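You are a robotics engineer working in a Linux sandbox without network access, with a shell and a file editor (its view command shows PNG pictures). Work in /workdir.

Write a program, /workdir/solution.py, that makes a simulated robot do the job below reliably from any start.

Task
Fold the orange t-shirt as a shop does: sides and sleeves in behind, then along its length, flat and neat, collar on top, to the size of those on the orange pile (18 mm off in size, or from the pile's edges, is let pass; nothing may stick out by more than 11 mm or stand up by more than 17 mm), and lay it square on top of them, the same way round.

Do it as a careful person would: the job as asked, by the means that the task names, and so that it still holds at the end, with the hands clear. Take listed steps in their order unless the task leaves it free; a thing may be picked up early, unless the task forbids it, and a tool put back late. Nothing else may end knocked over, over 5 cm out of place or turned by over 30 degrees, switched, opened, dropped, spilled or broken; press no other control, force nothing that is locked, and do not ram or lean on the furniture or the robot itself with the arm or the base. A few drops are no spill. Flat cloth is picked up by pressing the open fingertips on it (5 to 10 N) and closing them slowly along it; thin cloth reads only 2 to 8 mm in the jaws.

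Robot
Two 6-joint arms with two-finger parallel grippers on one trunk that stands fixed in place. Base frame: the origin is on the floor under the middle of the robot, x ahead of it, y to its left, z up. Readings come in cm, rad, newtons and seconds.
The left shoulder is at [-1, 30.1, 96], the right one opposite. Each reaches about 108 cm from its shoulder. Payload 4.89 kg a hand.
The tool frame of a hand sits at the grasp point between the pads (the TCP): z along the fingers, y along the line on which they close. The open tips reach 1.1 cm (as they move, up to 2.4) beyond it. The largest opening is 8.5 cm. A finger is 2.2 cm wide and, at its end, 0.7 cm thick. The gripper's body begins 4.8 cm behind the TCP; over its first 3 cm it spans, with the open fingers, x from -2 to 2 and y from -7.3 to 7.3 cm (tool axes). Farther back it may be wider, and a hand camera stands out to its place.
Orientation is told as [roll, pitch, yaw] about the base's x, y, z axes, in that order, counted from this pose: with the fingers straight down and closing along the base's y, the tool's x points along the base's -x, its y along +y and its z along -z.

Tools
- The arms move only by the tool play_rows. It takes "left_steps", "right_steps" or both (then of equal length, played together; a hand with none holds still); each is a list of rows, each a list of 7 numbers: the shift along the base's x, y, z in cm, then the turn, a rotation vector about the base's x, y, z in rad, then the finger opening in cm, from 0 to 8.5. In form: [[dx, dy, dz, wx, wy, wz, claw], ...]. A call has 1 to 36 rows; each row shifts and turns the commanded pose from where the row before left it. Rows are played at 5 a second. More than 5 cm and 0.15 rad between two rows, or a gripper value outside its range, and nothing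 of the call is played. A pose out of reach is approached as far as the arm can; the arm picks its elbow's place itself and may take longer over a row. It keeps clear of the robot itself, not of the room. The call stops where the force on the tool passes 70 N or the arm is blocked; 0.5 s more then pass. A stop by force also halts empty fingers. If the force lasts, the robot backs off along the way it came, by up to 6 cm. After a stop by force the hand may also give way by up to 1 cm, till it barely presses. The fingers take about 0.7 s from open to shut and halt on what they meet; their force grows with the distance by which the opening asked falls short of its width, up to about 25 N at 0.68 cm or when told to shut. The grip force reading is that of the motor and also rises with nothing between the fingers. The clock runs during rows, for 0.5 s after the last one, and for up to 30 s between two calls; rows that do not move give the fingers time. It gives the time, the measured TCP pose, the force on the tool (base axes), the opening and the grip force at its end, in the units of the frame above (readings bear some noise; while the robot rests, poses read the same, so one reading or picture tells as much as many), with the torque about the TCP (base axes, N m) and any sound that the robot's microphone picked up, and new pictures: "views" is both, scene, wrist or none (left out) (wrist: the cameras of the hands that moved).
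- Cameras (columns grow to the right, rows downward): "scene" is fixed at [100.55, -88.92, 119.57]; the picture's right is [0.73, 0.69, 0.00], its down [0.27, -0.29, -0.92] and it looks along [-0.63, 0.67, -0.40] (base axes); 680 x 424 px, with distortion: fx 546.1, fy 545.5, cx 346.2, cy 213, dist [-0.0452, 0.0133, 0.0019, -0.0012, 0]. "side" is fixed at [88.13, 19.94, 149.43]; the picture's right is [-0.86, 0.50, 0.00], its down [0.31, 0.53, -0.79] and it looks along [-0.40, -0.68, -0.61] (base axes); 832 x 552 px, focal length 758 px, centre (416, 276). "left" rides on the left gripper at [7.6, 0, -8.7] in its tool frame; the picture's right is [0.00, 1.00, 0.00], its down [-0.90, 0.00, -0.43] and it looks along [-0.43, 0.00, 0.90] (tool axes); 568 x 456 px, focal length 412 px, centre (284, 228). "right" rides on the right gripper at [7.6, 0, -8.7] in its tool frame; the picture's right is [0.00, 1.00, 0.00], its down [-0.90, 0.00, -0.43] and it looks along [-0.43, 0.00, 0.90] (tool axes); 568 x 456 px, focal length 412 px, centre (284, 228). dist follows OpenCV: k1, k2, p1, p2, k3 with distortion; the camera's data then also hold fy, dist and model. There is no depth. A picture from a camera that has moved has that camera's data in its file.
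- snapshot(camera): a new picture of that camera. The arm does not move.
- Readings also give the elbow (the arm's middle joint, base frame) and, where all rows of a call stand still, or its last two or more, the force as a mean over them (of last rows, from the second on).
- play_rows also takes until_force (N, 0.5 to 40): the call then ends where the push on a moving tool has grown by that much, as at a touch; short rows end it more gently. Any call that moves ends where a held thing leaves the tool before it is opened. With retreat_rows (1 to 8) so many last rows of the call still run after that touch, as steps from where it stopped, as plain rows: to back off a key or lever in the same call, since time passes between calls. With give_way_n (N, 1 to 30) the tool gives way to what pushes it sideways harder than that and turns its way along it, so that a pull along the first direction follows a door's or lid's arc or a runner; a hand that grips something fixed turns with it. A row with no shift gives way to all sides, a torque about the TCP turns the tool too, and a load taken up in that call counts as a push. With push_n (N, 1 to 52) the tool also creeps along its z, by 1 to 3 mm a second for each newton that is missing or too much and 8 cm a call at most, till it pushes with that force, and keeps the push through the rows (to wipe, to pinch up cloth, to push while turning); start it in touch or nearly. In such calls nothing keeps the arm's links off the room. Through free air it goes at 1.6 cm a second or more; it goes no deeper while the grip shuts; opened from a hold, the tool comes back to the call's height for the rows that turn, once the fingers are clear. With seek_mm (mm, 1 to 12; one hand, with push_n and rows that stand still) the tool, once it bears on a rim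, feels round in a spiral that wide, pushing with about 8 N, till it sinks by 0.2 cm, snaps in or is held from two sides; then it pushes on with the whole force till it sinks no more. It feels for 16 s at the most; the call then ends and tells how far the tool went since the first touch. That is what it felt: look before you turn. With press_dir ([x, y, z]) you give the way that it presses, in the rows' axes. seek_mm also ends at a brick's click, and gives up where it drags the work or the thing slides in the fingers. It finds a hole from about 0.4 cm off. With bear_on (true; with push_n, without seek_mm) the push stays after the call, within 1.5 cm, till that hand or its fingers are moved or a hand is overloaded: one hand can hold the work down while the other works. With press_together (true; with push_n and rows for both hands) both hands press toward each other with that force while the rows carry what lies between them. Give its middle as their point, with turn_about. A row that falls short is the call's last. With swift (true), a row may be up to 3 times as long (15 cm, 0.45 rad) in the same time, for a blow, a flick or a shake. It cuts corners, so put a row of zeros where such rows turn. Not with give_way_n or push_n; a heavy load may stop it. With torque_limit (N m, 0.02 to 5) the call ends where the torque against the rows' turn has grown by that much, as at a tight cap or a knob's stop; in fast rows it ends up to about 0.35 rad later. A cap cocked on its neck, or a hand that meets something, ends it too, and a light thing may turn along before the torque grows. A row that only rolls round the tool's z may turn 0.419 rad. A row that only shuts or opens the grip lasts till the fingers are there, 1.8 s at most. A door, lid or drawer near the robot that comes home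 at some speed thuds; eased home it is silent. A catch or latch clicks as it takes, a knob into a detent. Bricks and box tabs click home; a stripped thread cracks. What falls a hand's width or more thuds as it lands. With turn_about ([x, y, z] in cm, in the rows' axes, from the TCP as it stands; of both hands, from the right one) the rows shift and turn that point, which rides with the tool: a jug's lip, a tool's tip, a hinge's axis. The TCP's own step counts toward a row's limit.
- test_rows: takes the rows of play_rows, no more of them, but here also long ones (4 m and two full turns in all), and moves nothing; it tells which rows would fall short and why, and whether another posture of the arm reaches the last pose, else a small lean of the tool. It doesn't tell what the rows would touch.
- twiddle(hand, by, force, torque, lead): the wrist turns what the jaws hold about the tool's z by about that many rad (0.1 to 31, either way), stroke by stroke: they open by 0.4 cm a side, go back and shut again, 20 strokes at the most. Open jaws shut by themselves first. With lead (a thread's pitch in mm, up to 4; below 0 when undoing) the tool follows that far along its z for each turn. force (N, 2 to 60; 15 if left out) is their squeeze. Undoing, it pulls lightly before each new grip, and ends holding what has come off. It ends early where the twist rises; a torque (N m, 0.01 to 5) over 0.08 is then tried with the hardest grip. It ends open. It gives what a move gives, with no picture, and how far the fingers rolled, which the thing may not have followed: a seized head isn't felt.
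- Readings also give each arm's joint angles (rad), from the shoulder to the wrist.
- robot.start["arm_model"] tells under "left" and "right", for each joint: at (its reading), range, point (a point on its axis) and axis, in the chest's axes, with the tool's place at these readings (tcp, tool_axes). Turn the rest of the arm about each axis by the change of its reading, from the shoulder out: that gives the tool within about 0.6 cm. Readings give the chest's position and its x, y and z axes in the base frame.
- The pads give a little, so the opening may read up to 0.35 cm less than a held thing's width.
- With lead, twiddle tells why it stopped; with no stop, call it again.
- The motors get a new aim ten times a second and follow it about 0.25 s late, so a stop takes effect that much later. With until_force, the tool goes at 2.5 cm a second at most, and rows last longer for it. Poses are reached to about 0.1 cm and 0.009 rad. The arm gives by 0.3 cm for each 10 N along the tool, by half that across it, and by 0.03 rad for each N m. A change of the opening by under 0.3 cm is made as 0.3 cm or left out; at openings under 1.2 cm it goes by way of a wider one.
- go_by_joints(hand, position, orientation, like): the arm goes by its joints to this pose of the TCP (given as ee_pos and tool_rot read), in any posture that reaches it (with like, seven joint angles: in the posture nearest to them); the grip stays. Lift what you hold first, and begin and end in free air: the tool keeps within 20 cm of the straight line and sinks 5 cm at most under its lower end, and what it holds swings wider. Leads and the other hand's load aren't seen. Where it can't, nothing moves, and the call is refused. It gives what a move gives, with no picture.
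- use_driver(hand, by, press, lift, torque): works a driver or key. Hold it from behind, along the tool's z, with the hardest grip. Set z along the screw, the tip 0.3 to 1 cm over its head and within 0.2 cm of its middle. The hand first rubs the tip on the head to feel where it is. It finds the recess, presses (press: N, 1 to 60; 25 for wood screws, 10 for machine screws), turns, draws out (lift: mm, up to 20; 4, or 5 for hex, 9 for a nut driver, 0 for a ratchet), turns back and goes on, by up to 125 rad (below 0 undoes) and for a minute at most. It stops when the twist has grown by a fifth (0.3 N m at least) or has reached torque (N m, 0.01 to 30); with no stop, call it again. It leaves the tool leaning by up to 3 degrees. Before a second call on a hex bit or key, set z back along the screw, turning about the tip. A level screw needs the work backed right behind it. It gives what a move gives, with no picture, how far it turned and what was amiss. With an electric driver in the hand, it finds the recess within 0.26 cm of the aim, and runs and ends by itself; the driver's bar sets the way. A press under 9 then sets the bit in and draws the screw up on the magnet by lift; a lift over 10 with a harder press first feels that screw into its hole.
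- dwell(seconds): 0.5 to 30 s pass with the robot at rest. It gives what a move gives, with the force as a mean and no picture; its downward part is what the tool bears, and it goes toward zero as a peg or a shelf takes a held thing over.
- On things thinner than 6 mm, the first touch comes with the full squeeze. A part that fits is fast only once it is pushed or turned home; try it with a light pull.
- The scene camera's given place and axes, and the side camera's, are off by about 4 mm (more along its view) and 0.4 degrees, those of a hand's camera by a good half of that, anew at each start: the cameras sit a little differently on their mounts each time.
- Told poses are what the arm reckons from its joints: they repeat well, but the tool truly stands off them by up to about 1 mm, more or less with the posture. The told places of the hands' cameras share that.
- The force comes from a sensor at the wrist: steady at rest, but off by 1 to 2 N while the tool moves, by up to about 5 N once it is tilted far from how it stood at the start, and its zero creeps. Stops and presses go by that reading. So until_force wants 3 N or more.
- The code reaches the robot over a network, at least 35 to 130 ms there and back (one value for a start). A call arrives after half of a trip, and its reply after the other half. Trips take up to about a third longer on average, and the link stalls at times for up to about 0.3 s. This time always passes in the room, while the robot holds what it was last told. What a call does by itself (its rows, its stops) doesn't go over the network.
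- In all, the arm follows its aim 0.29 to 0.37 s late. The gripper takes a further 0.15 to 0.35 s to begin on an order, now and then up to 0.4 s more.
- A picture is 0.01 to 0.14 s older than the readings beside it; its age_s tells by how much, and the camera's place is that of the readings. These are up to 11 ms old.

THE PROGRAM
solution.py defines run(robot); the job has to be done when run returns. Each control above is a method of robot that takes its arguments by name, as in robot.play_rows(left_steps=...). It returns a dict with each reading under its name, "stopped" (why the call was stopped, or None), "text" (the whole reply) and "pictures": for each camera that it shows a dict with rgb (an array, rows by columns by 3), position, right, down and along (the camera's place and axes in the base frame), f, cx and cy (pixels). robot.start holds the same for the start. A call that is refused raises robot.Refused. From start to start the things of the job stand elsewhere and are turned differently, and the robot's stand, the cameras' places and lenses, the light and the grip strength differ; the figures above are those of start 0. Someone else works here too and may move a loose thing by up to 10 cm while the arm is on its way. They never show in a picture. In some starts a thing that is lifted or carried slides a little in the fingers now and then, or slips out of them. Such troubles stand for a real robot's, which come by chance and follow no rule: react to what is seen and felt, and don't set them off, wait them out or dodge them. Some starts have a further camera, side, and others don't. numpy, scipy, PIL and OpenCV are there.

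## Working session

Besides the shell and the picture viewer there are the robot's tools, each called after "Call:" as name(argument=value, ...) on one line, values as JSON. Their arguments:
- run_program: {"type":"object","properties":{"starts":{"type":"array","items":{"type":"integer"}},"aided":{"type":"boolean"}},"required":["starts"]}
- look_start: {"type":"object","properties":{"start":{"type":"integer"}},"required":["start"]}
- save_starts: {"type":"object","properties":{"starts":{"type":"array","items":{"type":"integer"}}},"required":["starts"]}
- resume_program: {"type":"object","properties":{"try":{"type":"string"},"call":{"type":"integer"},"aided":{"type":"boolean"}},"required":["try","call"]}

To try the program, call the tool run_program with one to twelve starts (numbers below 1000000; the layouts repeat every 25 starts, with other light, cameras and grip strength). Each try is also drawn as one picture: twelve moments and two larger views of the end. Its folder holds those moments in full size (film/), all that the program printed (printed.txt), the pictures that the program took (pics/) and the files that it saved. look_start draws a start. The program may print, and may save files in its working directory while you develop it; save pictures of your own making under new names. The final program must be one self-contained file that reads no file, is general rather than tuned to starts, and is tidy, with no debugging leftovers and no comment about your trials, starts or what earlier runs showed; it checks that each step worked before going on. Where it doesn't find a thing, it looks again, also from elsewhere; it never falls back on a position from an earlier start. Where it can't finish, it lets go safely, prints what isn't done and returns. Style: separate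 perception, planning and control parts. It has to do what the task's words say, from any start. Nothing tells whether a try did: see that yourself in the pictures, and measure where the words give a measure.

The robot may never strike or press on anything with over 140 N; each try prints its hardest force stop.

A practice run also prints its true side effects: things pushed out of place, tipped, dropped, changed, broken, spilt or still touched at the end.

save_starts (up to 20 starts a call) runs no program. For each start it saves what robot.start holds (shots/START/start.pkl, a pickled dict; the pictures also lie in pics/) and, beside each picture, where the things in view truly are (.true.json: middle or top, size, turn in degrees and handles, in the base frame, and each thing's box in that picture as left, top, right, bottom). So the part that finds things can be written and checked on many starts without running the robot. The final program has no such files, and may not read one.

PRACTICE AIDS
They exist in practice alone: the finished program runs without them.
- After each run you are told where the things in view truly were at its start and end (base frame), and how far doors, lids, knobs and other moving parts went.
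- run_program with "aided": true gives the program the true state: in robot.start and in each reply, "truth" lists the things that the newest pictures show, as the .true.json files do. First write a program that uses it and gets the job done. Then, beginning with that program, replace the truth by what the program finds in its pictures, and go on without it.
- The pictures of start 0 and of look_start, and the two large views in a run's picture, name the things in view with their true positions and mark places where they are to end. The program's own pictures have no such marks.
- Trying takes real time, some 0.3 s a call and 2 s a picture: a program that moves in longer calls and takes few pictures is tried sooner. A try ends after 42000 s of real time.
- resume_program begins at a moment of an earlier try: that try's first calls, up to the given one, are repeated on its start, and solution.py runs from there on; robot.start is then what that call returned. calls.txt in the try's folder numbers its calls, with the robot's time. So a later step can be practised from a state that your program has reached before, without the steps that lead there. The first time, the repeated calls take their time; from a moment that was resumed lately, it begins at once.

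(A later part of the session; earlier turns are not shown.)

View /workdir/view/m.jpg

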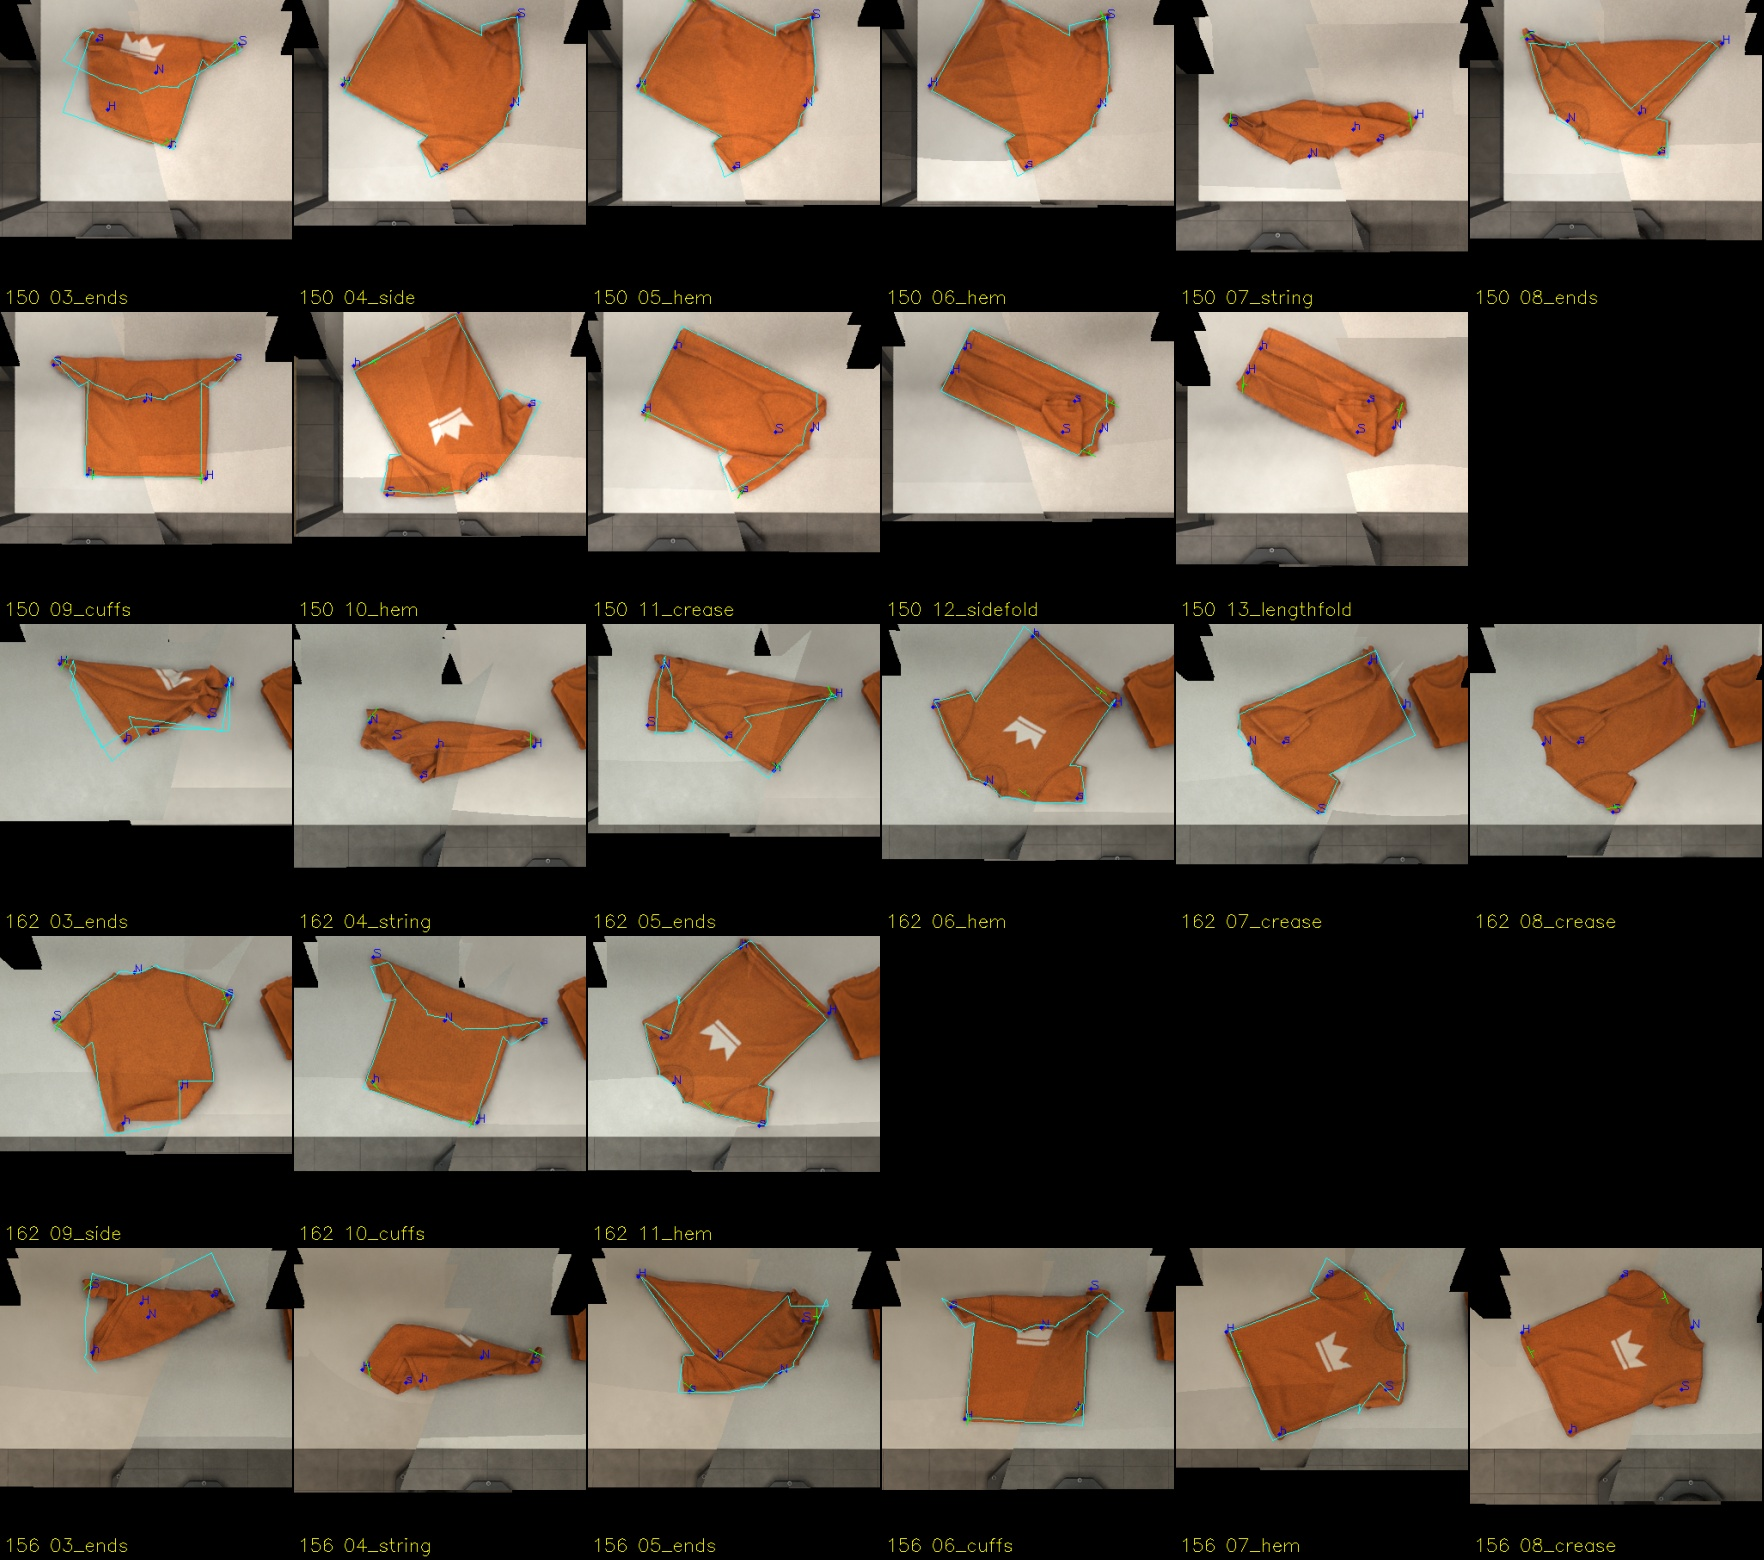

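```bash
cd /workdir && ls && wc -l dev/*.py && cat build.sh && cat dev/a_geom.py
```

```text
__pycache__
build.sh
dev
old
pics
runs
shots
solution.py
start0
tools
view
    87 dev/a_geom.py
   277 dev/b2_shape.py
   170 dev/b_percep.py
   245 dev/c_control.py
   194 dev/d_job.py
    15 dev/e1.py
   128 dev/e10.py
     5 dev/e2.py
   138 dev/e3.py
    54 dev/e4.py
    74 dev/e5.py
    24 dev/e6.py
    61 dev/e7.py
    62 dev/e8.py
    28 dev/e9.py
    59 dev/f_exp.py
    13 dev/f_full.py
     8 dev/f_survey.py
   111 dev/job0.py
   120 dev/job1.py
    41 dev/lib0.py
   513 dev/p_plan.py
   126 dev/x_debug.py
  2553 total
#!/bin/sh
cd /workdir
cat dev/a_geom.py dev/b_percep.py dev/b2_shape.py dev/p_plan.py dev/c_control.py dev/d_job.py "$@" > solution.py
python3 -m py_compile solution.py
"""Unfolds a heaped t-shirt, folds it as a shop does and lays it on the pile.

Lengths are in cm and angles in rad, in the robot's base frame.
"""
import contextlib
import functools
import itertools
from dataclasses import dataclass

import cv2
import numpy as np
from scipy import ndimage, optimize, stats
from scipy.spatial.transform import Rotation

HANDS = ("left", "right")
SIDE = {"left": 1, "right": -1}
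UP = np.array([0.0, 0.0, 1.0])


class Mishap(Exception):
    """A step did not go as it should."""


class EmptyPinch(Mishap):
    """The fingers shut on nothing."""


# ---------------------------------------------------------------- geometry
def unit(v):
    v = np.asarray(v, float)
    return v / np.maximum(np.linalg.norm(v, axis=-1, keepdims=True), 1e-9)


def normal_of(v):
    """The plane vector turned a quarter turn to the left."""
    return np.array([-v[1], v[0]])


def heading(angle):
    return np.stack([np.cos(angle), np.sin(angle)], -1)


def angle_of(v):
    return np.arctan2(v[..., 1], v[..., 0])


def wrap(angle, period=2 * np.pi):
    return (angle + period / 2) % period - period / 2


def distance(a, b):
    return np.linalg.norm(np.asarray(a) - b, axis=-1)


def at_height(xy, z):
    xy = np.asarray(xy, float)[..., :2]
    return np.concatenate([xy, np.broadcast_to(z, xy.shape[:-1])[..., None]], -1)


class Frame:
    """A place and a direction on the table: v runs along `up`, u to the left of it."""

    def __init__(self, origin, up):
        self.origin, self.up = np.array(origin, float), unit(up)
        self.side = normal_of(self.up)

    def direction(self, uv):
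        uv = np.asarray(uv, float)
        return uv[..., :1] * self.side + uv[..., 1:] * self.up

    def world(self, uv):
        return self.origin + self.direction(uv)

    def local(self, xy):
        offset = np.asarray(xy, float) - self.origin
        return np.stack([offset @ self.side, offset @ self.up], -1)


@dataclass
class Box:
    """A rectangle round the origin of a frame: width along u, length along v."""
    frame: Frame
    size: np.ndarray

    def outside(self, xy):
        """How far points lie outside it, below zero inside."""
        return (np.abs(self.frame.local(xy)) - self.size / 2).max(-1)
```

```bash
cd /workdir && cat dev/c_control.py
```

```text
# ---------------------------------------------------------------- control
ROWS_PER_CALL, USUAL_TABLE_HEIGHT = 36, 74.0


def tip_length(opening):
    """How far the fingertips reach beyond the TCP at an opening."""
    return TIP_LENGTH - (5.72 - np.sqrt(5.72 ** 2 - (opening / 2 - 0.49) ** 2))


def rows_through(poses, openings):
    """The rows that lead through poses given as (place of the shut fingertips, yaw, tilt)."""
    places = [tip - TIP_LENGTH * finger_direction(tilt) for tip, _, tilt in poses]
    turns = [attitude(yaw, tilt) for _, yaw, tilt in poses]
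    return [[*(q - p), *(b * a.inv()).as_rotvec(), opening]
            for p, q, a, b, opening in zip(places, places[1:], turns, turns[1:], openings)]


class Arms:
    """Moves the two hands and keeps the newest readings."""

    def __init__(self, robot):
        self.robot = robot
        self.reading = dict(robot.start)
        self.grip = {h: 0.0 if self.reading[h + "_grip_force"] > 8 else min(self.opening(h), WIDE_OPEN) for h in HANDS}
        self.yaw = {h: self.reading[h + "_tool_rot"][2] for h in HANDS}

    def position(self, hand):
        return np.array(self.reading[hand + "_ee_pos"], float)

    def turn(self, hand):
        return Rotation.from_euler("xyz", self.reading[hand + "_tool_rot"])

    def tip(self, hand):
        return self.position(hand) + TIP_LENGTH * self.turn(hand).apply(-UP)

    def force(self, hand):
        return np.array(self.reading[hand + "_contact_force"], float)

    def opening(self, hand):
        return float(self.reading[hand + "_opening"])

    def holds(self, hand):
        return self.grip[hand] == 0 and self.opening(hand) > 0.08

    def play(self, rows, **options):
        """Plays rows, given by hand; returns why they were stopped, or None."""
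        count = len(next(iter(rows.values())))
        for first in range(0, count, ROWS_PER_CALL):
            steps = {h + "_steps": np.asarray(r, float)[first:first + ROWS_PER_CALL].tolist() for h, r in rows.items()}
            try:
                reply = self.robot.play_rows(**steps, **options)
            except self.robot.Refused as refusal:
                raise Mishap(f"a motion was refused: {refusal}") from refusal
            self.reading.update(reply)
            for hand in rows:
                played = np.array(steps[hand + "_steps"])
                expected = self.yaw[hand] + played[:, 5].sum()
                self.grip[hand], self.yaw[hand] = played[-1, 6], expected + wrap(self.present_yaw(hand) - expected)
            if reply["stopped"]:
                return reply["stopped"]
        return None

    def present_yaw(self, hand):
        _, _, z, w = self.turn(hand).as_quat()
        return 2 * np.arctan2(z, w)

    def present_tilt(self, hand):
        swing = (self.turn(hand) * attitude(-self.present_yaw(hand))).as_rotvec()
        return np.array([-swing[1], swing[0]])

    def rows_along(self, routes, speed):
        """Rows that take hands together through lists of (tip, yaw, tilt), easing in and out."""
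        stops = {h: [[*self.tip(h), self.yaw[h], *self.present_tilt(h)]] for h in routes}
        for waypoint in zip(*routes.values()):
            tips = [tip for tip, _, _ in waypoint]
            for hand, (tip, yaw, tilt) in zip(routes, waypoint):
                stops[hand].append([*tip, yaw, *easy_tilt(hand, tip, tilt + splay(tip, tips))[0]])
        stops = {h: np.array(s) for h, s in stops.items()}
        legs = np.array([np.diff(s, axis=0) for s in stops.values()])
        spans = np.maximum(np.linalg.norm(legs[..., :3], axis=-1) / (speed / 5), np.linalg.norm(legs[..., 3:], axis=-1) / 0.135)
        marks = np.concatenate([[0], np.cumsum(spans.max(0) + 1e-3)])
        pace = np.ones(int(np.ceil(marks[-1] + 1)))
        pace[[0, -1]] = 0.5
        times = np.concatenate([[0], np.cumsum(pace)]) * marks[-1] / pace.sum()
        rows = {}
        for hand, table in stops.items():
            states = np.transpose([np.interp(times, marks, column) for column in table.T])
            rows[hand] = rows_through([(s[:3], s[3], s[4:]) for s in states], itertools.repeat(self.grip[hand]))
        return rows

    def travel(self, routes, speed=22.0):
        """Follows routes to their ends."""
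        for _ in range(3):
            stopped = self.play(self.rows_along(routes, speed))
            if stopped:
                raise Mishap(stopped)
            if max(distance(self.tip(h), route[-1][0]) for h, route in routes.items()) < 1.0:
                return
            routes = {h: route[-1:] for h, route in routes.items()}
        if max(distance(self.tip(h), route[-1][0]) for h, route in routes.items()) > 5.0:
            raise Mishap("a place is out of reach")

    def picture(self, hand):
        return self.robot.snapshot(camera=hand)["pictures"][hand]


class Hands:
    """The things that the hands do."""

    def __init__(self, arms):
        self.arms, self.table_z = arms, USUAL_TABLE_HEIGHT
        self.lanes = {"left": max(arms.tip("left")[1], 20), "right": arms.tip("right")[1]}

    def raised(self, hand, height=16.0):
        tip = self.arms.tip(hand)
        return at_height(tip, max(tip[2], self.table_z + height)), self.arms.yaw[hand], self.arms.present_tilt(hand)

    def make_way(self, *hands):
        """Takes idle hands up and out of the way."""
        rest = {"left": (44, self.lanes["left"] + 18), "right": (44, self.lanes["right"] - 8)}
        if hands:
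            self.arms.travel({h: [self.raised(h), (at_height(rest[h], self.table_z + 42), 0.0, NO_TILT)] for h in hands})

    def photograph(self, places, aim):
        """Pictures from hands held at places, or as near as they reach, and turned toward the line x = aim."""
        routes = {}
        for hand, place in places.items():
            self.arms.grip[hand] = WIDE_OPEN
            tip = np.array(place, float)
            while True:
                pitch = 0.445 - np.arctan2(aim - tip[0] + 4, tip[2] + 12 - self.table_z)
                if Posture(hand, tip, np.array([-pitch, 0])).margin() > 2.2 or tip[0] < 38:
                    break
                tip -= (1.0, 0.0, 0.2)
            routes[hand] = [self.raised(hand), (tip, 0.0, np.array([-pitch, 0]))]
        with contextlib.suppress(Mishap):
            self.arms.travel(routes)
        return [self.arms.picture(hand) for hand in places]

    def feel(self, hand, xy):
        """The level of what lies at a place, by a light touch."""
        arms = self.arms
        arms.grip[hand] = 3.0
        arms.travel({hand: [(at_height(xy, self.table_z + height), 0.0, NO_TILT) for height in (22, 10)]})
        touched = arms.play({hand: [[0, 0, -0.5, 0, 0, 0, 3.0]] * ROWS_PER_CALL}, until_force=4.0)
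        z = arms.tip(hand)[2] + TIP_LENGTH - tip_length(3.0)
        arms.travel({hand: [self.raised(hand, 30)]})
        if not touched:
            raise Mishap("the table can't be felt")
        return z

    def pinch_poses(self, hand, grasp, yaw, lean, openings):
        """The tool's (tip, yaw, tilt) at each opening while the pinning finger stays in its place."""
        poses, support = [], self.table_z + grasp.level
        for opening in openings:
            dip = np.array(grasp.sweep) * min(grasp.dip / max(opening, 0.9), 0.3)
            tilt = easy_tilt(hand, at_height(grasp.xy, support + 4), lean + dip)[0]
            closing = attitude(yaw, tilt).apply((0, 1, 0))
            sweep = closing * np.sign(closing[:2] @ grasp.sweep)
            middle = at_height(grasp.xy, support + grasp.thickness) - sweep * opening / 2
            if not poses:
                rise = max(support + 0.1 + abs(closing[2]) * opening / 2 - middle[2], 0)
            poses.append((middle + rise * UP + finger_direction(tilt) * (TIP_LENGTH - tip_length(opening)), yaw, tilt))
        return poses

    def pinch(self, grasps, yaws):
        """Presses the open fingertips on the cloth and shuts them."""
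        arms, routes, rows = self.arms, {}, {}
        force = max(g.force for g in grasps.values())
        steps = int(np.ceil((max(g.opening for g in grasps.values()) - 1.4) / 1.65))
        for hand, grasp in grasps.items():
            arms.grip[hand] = grasp.opening
            lean = splay(grasp.xy, [g.xy for g in grasps.values()])
            openings = [*np.linspace(grasp.opening, 1.4, steps + 1), 0, 0]
            poses = self.pinch_poses(hand, grasp, yaws[hand], lean, np.maximum(openings, grasp.thickness))
            tip, yaw, tilt = poses[0]
            routes[hand] = [(tip + height * UP, yaw, tilt - lean) for height in (14, 3.5)]
            rows[hand] = np.array(rows_through(poses, openings[1:]))
            rows[hand][:-1, 2] += 0.02
        arms.travel(routes)
        arms.play({h: [[0, 0, -0.5, 0, 0, 0, g.opening]] * 7 for h, g in grasps.items()}, until_force=force)
        for _ in range(4):
            arms.play({h: [[0, 0, 0, 0, 0, 0, g.opening]] * 3 for h, g in grasps.items()}, push_n=force)
            if min(arms.force(hand)[2] for hand in grasps) > force / 2:
                break
        arms.play(rows)
        if not all(arms.holds(hand) for hand in grasps):
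            raise EmptyPinch("a pinch caught nothing")

    def stretch(self, slack):
        """Parts the hands till the cloth between them is taut, by `slack` at most; returns each one's shift."""
        arms = self.arms
        line = (arms.tip("left") - arms.tip("right"))[:2]
        across, steps = at_height(unit(line), 0), int(np.ceil(slack))
        if steps > 1 and arms.play({h: [[*(SIDE[h] * across * slack / steps / 2), 0, 0, 0, 0]] * steps for h in HANDS}, until_force=3.5):
            slack = max(distance(arms.tip("left"), arms.tip("right")) - np.linalg.norm(line) - 1.2, 0.5)
        return {hand: SIDE[hand] * across * slack / 2 for hand in HANDS}

    def follow(self, routes, speed):
        """Carries the cloth along routes and checks that it is still held."""
        self.arms.travel({hand: [(tip, yaw, NO_TILT) for tip, yaw in route] for hand, route in routes.items()}, speed)
        if not all(self.arms.holds(hand) for hand in routes):
            raise Mishap("the shirt slipped out")

    def let_go(self, hands, release):
        """Opens the fingers, lifting a leaning hand so that its lower finger doesn't dig in, and rises."""
        arms, way = self.arms, at_height(release.way, 0)
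        steps, rows = int(np.ceil(release.opening / 1.4)), {}
        for hand in hands:
            rise = max(abs(arms.turn(hand).apply((0, 1, 0))[2]) * release.opening / 2 - 0.3, 0.06)
            step = (way * release.shift + rise * UP) / steps
            rows[hand] = [[*step, 0, 0, 0, release.opening * (i + 1) / steps] for i in range(steps)]
        arms.play(rows)
        exit_path = ((0.8, 0.1), (1.0, 1.0), (1.1, 4), (1.1, 9))
        routes = {hand: [(arms.tip(hand) + share * release.stroke * way + rise * UP, arms.yaw[hand], NO_TILT)
                         for share, rise in exit_path] for hand in hands}
        arms.play(arms.rows_along(routes, 8))

    def perform(self, move):
        """Carries a planned move out."""
        self.make_way(*(hand for hand in HANDS if hand not in move.grasps))
        self.pinch(move.grasps, move.yaws)
        if move.lift:
            self.follow(move.lift, move.lift_speed)
        shifts = self.stretch(move.slack) if move.slack else dict.fromkeys(HANDS, 0.0)
        self.follow({hand: [(tip + shifts[hand], yaw) for tip, yaw in route] for hand, route in move.lay.items()}, move.lay_speed)
        self.let_go(list(move.grasps), move.release)

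    def put_down(self, place):
        """Lets go of whatever is still held; from higher up it is first brought low over a free place."""
        arms = self.arms
        empty = [hand for hand in HANDS if arms.grip[hand] == 0 and not arms.holds(hand)]
        holding = [hand for hand in HANDS if arms.holds(hand)]
        if empty:
            self.let_go(empty, Release(opening=5.0))
        if holding and max(arms.tip(hand)[2] for hand in holding) > self.table_z + 14:
            self.make_way(*empty)
            shift = at_height(place - np.mean([arms.tip(hand)[:2] for hand in holding], 0), 0)
            tips = {hand: arms.tip(hand) + shift for hand in holding}
            routes = {hand: [(at_height(tip, z), arms.yaw[hand], NO_TILT) for z in (tip[2], self.table_z + 8)] for hand, tip in tips.items()}
            arms.play(arms.rows_along(routes, 18))
        if holding:
            self.let_go(holding, Release(opening=5.0))
```

```bash
cd /workdir && cat dev/d_job.py
```

```text
# ---------------------------------------------------------------- the job
ATTEMPTS, SPREADING_MOVES = 6, 14


class Job:
    """Looks, plans and acts in turn, and checks what each step has brought."""

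    def __init__(self, robot):
        self.arms = Arms(robot)
        self.hands = Hands(self.arms)
        self.table = self.pile = self.pile_top = self.cloth = None
        self.leeway, self.on_pile = 1.0, False

    def demand(self, flaws):
        worst = max(flaws, key=flaws.get)
        if flaws[worst] > self.leeway:
            raise Mishap(worst)

    def overview(self, shift=0.0):
        z = self.hands.table_z
        places = {hand: (42, y + shift, z + 55) for hand, y in self.hands.lanes.items()}
        return TopView(self.hands.photograph(places, 48) + self.hands.photograph(places, 76), z + 0.5)

    def survey(self):
        """Finds the table, the pile and the heaped shirt."""
        for shift in (0, -9, 9):
            view = self.overview(shift)
            blobs = sorted(view.blobs()[:2], key=pile_likeness)
            if len(blobs) == 2 and pile_likeness(blobs[1]) > 0.85:
                break
        else:
            raise Mishap("the shirt and the pile can't be made out")
        heap = points_of(blobs[0]).mean(0)
        near, far, left = table_bounds(view, heap)
        near = near or points_of(view.seen)[:, 0].min() + 8
        self.table = Table(self.hands.table_z, near, far or near + 70, left or self.hands.lanes["left"] + 40)
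        self.table.z = self.hands.table_z = self.hands.feel("left", bare_spot(view, self.table, ARM_BASE["left"] + (45, -15)))
        self.pile = box_round(blobs[1])
        self.pile_top = self.hands.feel("right", self.pile.frame.origin)
        self.find_pile()
        self.look(heap)

    def relief(self, frame, lowest):
        x, y = frame.origin
        places = [(x - 4, y + 10), (x - 13, y + 3), (x - 4, y - 6)]
        pictures = [self.hands.photograph({"right": at_height(place, self.table.z + 40)}, x + 6)[0] for place in places]
        return Relief(pictures, frame, lowest - 1, lowest + 9)

    def view_pile(self, z):
        """The view from above the pile and the cloth that is nearest to its place."""
        x, y = middle = self.pile.frame.origin
        view = TopView(self.hands.photograph({"right": (x - 2, y, self.table.z + 40)}, x + 5), z)
        blobs = view.blobs()
        if not blobs:
            raise Mishap("the pile is out of sight")
        return view, min(blobs, key=lambda blob: distance(points_of(blob), middle).min())

    def find_pile(self):
        """Measures the pile anew; returns whether it was seen clear of other cloth."""
        for _ in range(3):
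            view, blob = self.view_pile(self.pile_top - 1.2)
            if pile_likeness(blob) < 0.85:
                return False
            before, self.pile = self.pile, folded_shirt_box(view, blob)
            if distance(before.frame.origin, self.pile.frame.origin) < 3:
                break
        return True

    def look(self, middle, height=0.5):
        """Takes the loose shirt in from above."""
        z = self.table.z
        for _ in range(3):
            places = {hand: (middle[0] - 3, SIDE[hand] * max(SIDE[hand] * middle[1] + 15, -8), z + 48) for hand in HANDS}
            view = TopView(self.hands.photograph(places, middle[0] - 6) + self.hands.photograph(places, middle[0] + 10), z + height)
            if view.misses(self.pile):
                self.hands.make_way("left")
                self.find_pile()
            pile = self.pile.outside(MAP_XY) < 3
            blobs = view.blobs(pile) or self.overview().blobs(pile)
            if not blobs:
                raise Mishap("the shirt is out of sight")
            self.cloth = Cloth(view, blobs[0])
            if view.shows_all_of(blobs[0]):
                return
            middle = self.cloth.middle

    def perform(self, move, height=0.5):
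        self.hands.perform(move)
        self.look(move.outcome, height)

    def free_place(self):
        return np.array([self.table.near + 22, self.pile.frame.origin[1] + 48])

    def width(self):
        """The width to fold to, which allows for the bulge of the folds."""
        return self.pile.size[0] - 0.4

    def spread(self):
        """Takes the shirt up and lays it down again till it is ready for the first fold; returns the plan for that."""
        done, failed = [], []
        for _ in range(SPREADING_MOVES):
            first_fold = crease_move(self.cloth, self.width(), self.table, self.pile)
            if first_fold:
                return first_fold
            move = spreading_move(self.cloth, self.table, self.pile, done, failed)
            try:
                self.perform(move)
                done, failed = [*done, move], []
            except Mishap as mishap:
                done, failed = done if isinstance(mishap, EmptyPinch) else [], [*failed, move]
                self.hands.put_down(self.free_place())
                self.look(self.cloth.middle)
        raise Mishap("the shirt would not lie flat")

    def locate(self, up, low, high):
        """The frame of the shirt, which must be neatly folded in at u = low and u = high."""
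        frame = self.cloth.locate(up, low, high)
        self.demand(long_flaws(self.cloth, frame, low, high))
        return frame

    def fold_sides(self, move, up):
        """Folds both sides and sleeves in behind, which leaves the shirt face down. Returns its frame."""
        half = self.width() / 2
        self.perform(move, 0.7)
        folded = np.sign(move.release.way @ normal_of(up))
        frame = self.locate(up, *sorted((folded * half, -folded * np.inf)))
        self.perform(side_fold(self.cloth, frame, -folded * half, self.table), 0.8)
        return self.locate(frame.up, -half, half)

    def fold_length(self, strip):
        """Folds the shirt along its length. Returns its box."""
        length = self.cloth.extent(strip, 1, 1, 0, 8)
        self.perform(length_fold(self.cloth, strip, self.table), 1.2)
        package = self.cloth.box(-strip.up)
        self.demand(package_flaws(self.cloth, package, self.pile.size, length))
        self.hands.make_way("left")
        self.demand({"it stands up": self.relief(package.frame, self.table.z).hump(package.size) / 1.6})
        return package

    def stack(self, package):
        """Lays the folded shirt on the pile and inspects it there."""
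        if not self.find_pile():
            raise Mishap("the pile can't be measured")
        self.on_pile = True
        self.hands.perform(stack_move(self.cloth, package, self.pile, self.pile_top, self.table))
        self.hands.make_way("left")
        relief = self.relief(self.pile.frame, self.pile_top - 3)
        self.demand(stack_flaws(Cloth(*self.view_pile(self.pile_top + 0.5)), relief, self.pile, self.pile_top))

    def start_over(self):
        """Gets the shirt back on the table and finds it."""
        self.hands.put_down(self.free_place())
        if self.on_pile:
            self.hands.make_way("left")
            relief = self.relief(self.pile.frame, self.pile_top - 3)
            spot = relief.spot_above(self.pile_top + 0.6)
            if spot is not None:
                self.hands.perform(unstack_move(spot[:2], spot[2] - 1.5 - self.table.z, self.table, self.pile))
            self.on_pile = False
        self.look(self.free_place())

    def do(self):
        """Returns what is not done, or None."""
        undone = None
        for attempt in range(ATTEMPTS):
            self.leeway = 1 + 0.12 * attempt
            try:
                if self.cloth:
                    self.start_over()
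                else:
                    self.survey()
                strip = self.fold_sides(*self.spread())
                self.stack(self.fold_length(strip))
                return None
            except Mishap as mishap:
                undone = str(mishap)
                print(f"Attempt {attempt + 1} fell short: {undone}.")
        return undone

    def finish(self):
        """Leaves the hands empty and clear."""
        with contextlib.suppress(Mishap):
            if self.cloth:
                self.hands.put_down(self.free_place())
            self.hands.make_way(*HANDS)


def run(robot):
    job = Job(robot)
    undone = job.do()
    job.finish()
    print(f"The shirt is not folded on the pile as asked: {undone}." if undone else "The shirt lies folded on the pile.")
```

```bash
cd /workdir && sed -n 1,270p dev/p_plan.py
```

```text
# ---------------------------------------------------------------- planning
ARM_BASE = {"left": np.array([6.0, 42.0]), "right": np.array([6.0, -42.0])}
SHOULDER_Z, SHOULDER_ASIDE, UPPER_ARM, FOREARM = 96.0, 13.8, 42.5, 39.1
WRIST_ASIDE, WRIST_AHEAD, TOOL_LENGTH = 13.4, 10.0, 24.2
TIP_LENGTH, WIDE_OPEN = 2.4, 8.5
LEANS = np.array(sorted(np.arange(-0.7, 1.41, 0.05), key=abs))
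NO_TILT, TOO_AWKWARD = np.zeros(2), 13.0


def attitude(yaw=0.0, tilt=NO_TILT):
    """Tool turn: fingers down, yawed, then leaned so that they point along `tilt`, by its length."""
    return Rotation.from_rotvec([tilt[1], -tilt[0], 0]) * Rotation.from_rotvec(UP * yaw)


def finger_direction(tilt):
    lean = np.linalg.norm(tilt, axis=-1)
    return at_height(unit(tilt) * np.sin(lean)[..., None], -np.cos(lean))


class Posture:
    """How an arm stands with its shut fingertips at places; its joints are told from the arm's base."""

    def __init__(self, hand, tips, tilts):
        self.side, self.tips, self.base = SIDE[hand], tips, at_height(ARM_BASE[hand], SHOULDER_Z)
        fingers = finger_direction(tilts)
        self.wrist = tips - (TOOL_LENGTH + TIP_LENGTH) * fingers - self.base
        self.radius = np.hypot(self.wrist[..., 0], self.wrist[..., 1])
        self.outward = at_height(heading(angle_of(self.wrist) + self.side * np.arcsin(np.minimum(WRIST_ASIDE / self.radius, 1))), 0)
        self.joint = self.wrist - WRIST_AHEAD * unit(np.cross(np.cross(UP, self.outward), -fingers))
        self.span = np.hypot((self.joint * self.outward).sum(-1), self.joint[..., 2])

    def margin(self):
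        """How many cm the arm has to spare."""
        return np.minimum(UPPER_ARM + FOREARM - self.span, self.radius - np.interp(self.tips[..., 2], (95, 125), (27, 20)))

    def room_for(self, other):
        """How far the other arm's hand and wrist stay from this upper arm."""
        bend = np.arccos(np.minimum((UPPER_ARM ** 2 + self.span ** 2 - FOREARM ** 2) / (2 * UPPER_ARM * self.span), 1))
        rise = (np.arcsin(self.joint[..., 2] / self.span) + bend)[..., None]
        way = np.cos(rise) * self.outward + np.sin(rise) * UP
        shoulder = self.base - self.side * SHOULDER_ASIDE * np.cross(UP, self.outward)
        parts = other.base + np.array([other.joint, other.wrist, (other.wrist + other.tips - other.base) / 2]) - shoulder
        return distance(parts, np.clip((parts * way).sum(-1, keepdims=True), 0, UPPER_ARM) * way).min(0)


def easy_tilt(hand, tips, wanted=NO_TILT, spare=2.0):
    """The tilts nearest to the wanted one with which a hand gets to places, and the cm then lacking."""
    tips = np.asarray(tips, float)[..., None, :]
    tilts = wanted + LEANS[:, None] * unit(tips[..., :2] - ARM_BASE[hand])
    margins = np.minimum(Posture(hand, tips, tilts).margin(), spare)
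    best = margins.argmax(-1)[..., None]
    return np.take_along_axis(tilts, best[..., None], -2)[..., 0, :], spare - np.take_along_axis(margins, best, -1)[..., 0]


def splay(tip, tips):
    """The tilt that keeps a wrist away from the other one when the hands work close together."""
    offset = (np.sum(tips, 0) - len(tips) * np.asarray(tip))[:2]
    return unit(offset) * np.clip((26 - np.linalg.norm(offset)) / 55, 0, 0.2)


def strain(tips, lean_cost):
    """How awkward places are for the hands, given by hand; from TOO_AWKWARD on they can hardly be reached."""
    cost, postures = 0.0, []
    for hand, places in tips.items():
        tilts, lacking = easy_tilt(hand, places)
        cost += lean_cost * np.linalg.norm(tilts, axis=-1) + 6 * lacking
        postures.append(Posture(hand, places, tilts))
    return cost + sum(4 * np.maximum(18.5 - a.room_for(b), 0) for a, b in itertools.permutations(postures, 2))


def pair_strain(left, right, z):
    """How awkward it is to pinch at two places at once."""
    slant = np.abs(wrap(angle_of(left - right) - np.pi / 2))
    return (strain({"left": at_height(left, z), "right": at_height(right, z)}, 20)
            + 8 * np.maximum(slant - 0.9, 0) ** 2 + 100 * np.maximum(slant - 1.65, 0))


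def wrist_roll(hand, xy, yaw):
    """About how far a yaw takes the last joint from the middle of its range."""
    offset = np.asarray(xy) - ARM_BASE[hand]
    return yaw - angle_of(offset) - SIDE[hand] * np.arcsin(min(WRIST_ASIDE / np.linalg.norm(offset), 1))


@dataclass
class Table:
    z: float
    near: float
    far: float
    left: float


@dataclass
class Grasp:
    """A pinch at `xy` that raises a ridge of cloth, on a support `level` above the table.

    With `sweep`, one finger stays at xy and the other comes along that way to meet it, starting `dip` lower."""
    xy: np.ndarray
    ridge: np.ndarray
    opening: float = 3.6
    thickness: float = 0.3
    sweep: tuple = (0.0, 0.0)
    dip: float = 0.0
    force: float = 6.0
    level: float = 0.0


@dataclass
class Release:
    """The fingers open while the hands move `shift` along a way; then they stroke the pinched edge down along it."""
    way: tuple = (0.0, 0.0)
    opening: float = 3.2
    shift: float = 0.0
    stroke: float = 1.7


@dataclass
class Move:
    """Pinch, lift, part the hands by up to `slack` till the cloth is taut, lay and let go.

    `lift` and `lay` list (place of the fingertips, yaw) for each hand; the shirt ends round `outcome`."""
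    name: str
    grasps: dict
    yaws: dict
    lift: dict
    lay: dict
    release: Release
    outcome: np.ndarray
    slack: float = 0.0
    lift_speed: float = 22.0
    lay_speed: float = 19.0

    def feasible(self, table):
        """Whether the arms get everywhere without being in each other's way."""
        tips = {hand: np.array([at_height(grasp.xy, table.z), *(tip for tip, _ in self.lift.get(hand, []) + self.lay[hand])])
                for hand, grasp in self.grasps.items()}
        return strain(tips, 0).max() < TOO_AWKWARD


def by_cost(options):
    return sorted(options, key=lambda option: option[0])


def cheapest(options):
    """The choice with the least cost out of (cost, choice), or None."""
    return by_cost(options)[0][1] if options else None


def tip_grasp(corner):
    """Takes a corner between the fingers, from both its sides."""
    return Grasp(corner.tip + 1.9 * corner.inward, corner.inward, 4.6)


def edge_grasp(edge_point, inward, ridge, depth, thickness=0.3):
    """One finger pins the cloth and the other sweeps its edge up."""
    return Grasp(edge_point + depth * inward, ridge, depth + 1.3, thickness, inward)


def pinch_strain(grasps, table):
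    overhang = sum(20 * max(table.near + 1 - g.xy[0], 0) for g in grasps.values())
    if len(grasps) == 2:
        return overhang + pair_strain(grasps["left"].xy, grasps["right"].xy, table.z)
    return overhang + strain({hand: at_height(g.xy, table.z) for hand, g in grasps.items()}, 20)


def choose_yaws(grasps, ends):
    """The yaw for each pinch that suits the wrist, also where the hand ends (place, added yaw), cameras apart."""
    yaws = {}
    for hand, grasp in grasps.items():
        end, turn = ends[hand]
        apart = sum(unit(grasp.xy - g.xy) * 40 / max(distance(grasp.xy, g.xy), 10) for g in grasps.values())

        def cost(yaw):
            roll = max(abs(wrist_roll(hand, grasp.xy, yaw)), abs(wrist_roll(hand, end, yaw + turn)))
            return 0.3 * roll + 30 * max(roll - 2.8, 0) + heading(yaw) @ apart

        yaws[hand] = min(wrap(angle_of(grasp.ridge), np.pi) + np.pi * np.arange(-1, 2), key=cost)
    return yaws


@dataclass
class Hang:
    """How the shirt hangs from hands a gap apart; points are (toward the left hand, down).

    `sequels` lists the choices for what follows, each as pairs of points to pinch."""
    gap: float
    outline: np.ndarray
    sequels: np.ndarray

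    @property
    def depth(self):
        return self.outline[:, 1].max()


def hang_between(left, right, sequels, spare_gap):
    """The hang of the shirt from two of its points."""
    line = Frame((left + right) / 2, normal_of(right - left))

    def hung(points):
        local = line.local(points)
        return np.stack([local[..., 0], np.abs(local[..., 1])], -1)

    return Hang(distance(left, right) + spare_gap, hung(OUTLINE), hung(np.array(sequels)))


ROUGH_HANG = Hang(56, np.array([(-28, 0), (28, 0), (-18, 36), (18, 36), (0, 38)]),
                  np.array([[[(-26, 0), (26, 0)], [(-9, 33), (9, 33)]]]))
STRING_HANG = Hang(0, np.array([(-5, -2), (5, -2), (-13, 40), (13, 40), (-10, 54), (10, 54)]), np.array([[[(0, 0), (0, 52)]]]))
LAY_EXTRA, LAY_HEIGHT = 3.0, 1.3


@dataclass
class Lay:
    """Where the hands end (their middle), the way they drag, and the way from the right one to the left."""
    end: np.ndarray
    drag: np.ndarray
    across: np.ndarray
    cost: float = 0.0


def choose_lay(hands, hang, ways, table, pile, outlook=None):
    """The best place to lay the shirt down. `ways` lists (angle of the drag, angle from right hand to left, cost).

    `outlook` gives a further cost for the most promising places."""
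    ends = np.meshgrid(np.arange(table.near, table.far, 2.5), np.arange(pile.frame.origin[1], table.left, 3.0))
    ends = np.stack(ends, -1).reshape(-1, 2)
    held_line = np.linspace((-0.5, 0), (0.5, 0), 6) * hang.gap
    spots = np.vstack([hang.outline, (hang.outline + np.roll(hang.outline, 1, 0)) / 2, held_line, hang.outline / 2])
    options = []
    for drag_angle, across_angle, cost in ways:
        drag, across = heading(drag_angle), heading(across_angle)

        def laid(points, ends):
            return ends[:, None] + points[:, :1] * across - points[:, 1:] * drag

        cloth = laid(spots, ends)
        room = np.min([cloth[..., 0] - table.near - 4, table.far - 8 - cloth[..., 0], table.left - 3 - cloth[..., 1],
                       pile.outside(cloth) - 5], axis=0).min(1)
        keep = np.argsort(-np.minimum(room, 0), kind="stable")[:max(40, (room > -3).sum())]
        costs = cost + np.interp(room[keep], (-100, -3, 0, 6), (1500, 14, 2, 0))
        for back, height, lean_cost in ((0, LAY_HEIGHT, 6), (hang.depth + LAY_EXTRA, hang.depth + 2, 2)):
            middle = at_height(ends[keep] - back * drag, table.z + height)
            costs += strain({hand: middle + at_height(SIDE[hand] * across * hang.gap / 2, 0) for hand in hands}, lean_cost)
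        sequel_costs = []
        for sequel in hang.sequels:
            pairs = [laid(pair, ends[keep]).swapaxes(0, 1) for pair in sequel]
            sequel_costs.append(sum(np.minimum(pair_strain(a, b, table.z), pair_strain(b, a, table.z)) for a, b in pairs))
        costs += 0.6 * np.min(sequel_costs, 0) + 0.1 * np.mean(sequel_costs, 0)
        options.append((costs.min(), Lay(ends[keep][costs.argmin()], drag, across, costs.min())))
    if outlook:
        options = [(cost + 0.7 * outlook(lay, table, pile), lay) for cost, lay in by_cost(options)[:8]]
    return cheapest(options)


def pair_ways(senses, turns=range(-60, 61, 10), best_turn=0):
    """Ways to lay with both hands, turned by degrees: sense -1 drags toward the robot, +1 away from it."""
    return [(turn + (np.pi if sense < 0 else 0), turn + np.pi / 2, 4 * (turn - np.radians(best_turn)) ** 2 + 0.5 * sense)
            for sense in senses for turn in np.radians(turns)]


STRING_WAYS = [(sign * np.pi / 2 + turn, turn, 8 * turn ** 2) for sign in (1, -1) for turn in (-0.3, 0, 0.3)]


def turning_sense(left, right, bulk):
    """The sense of the lay that turns a shirt over which is taken at two places, with its bulk at a third."""
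    return 1 if normal_of(left - right) @ (bulk - right) < 0 else -1


class Hold:
```

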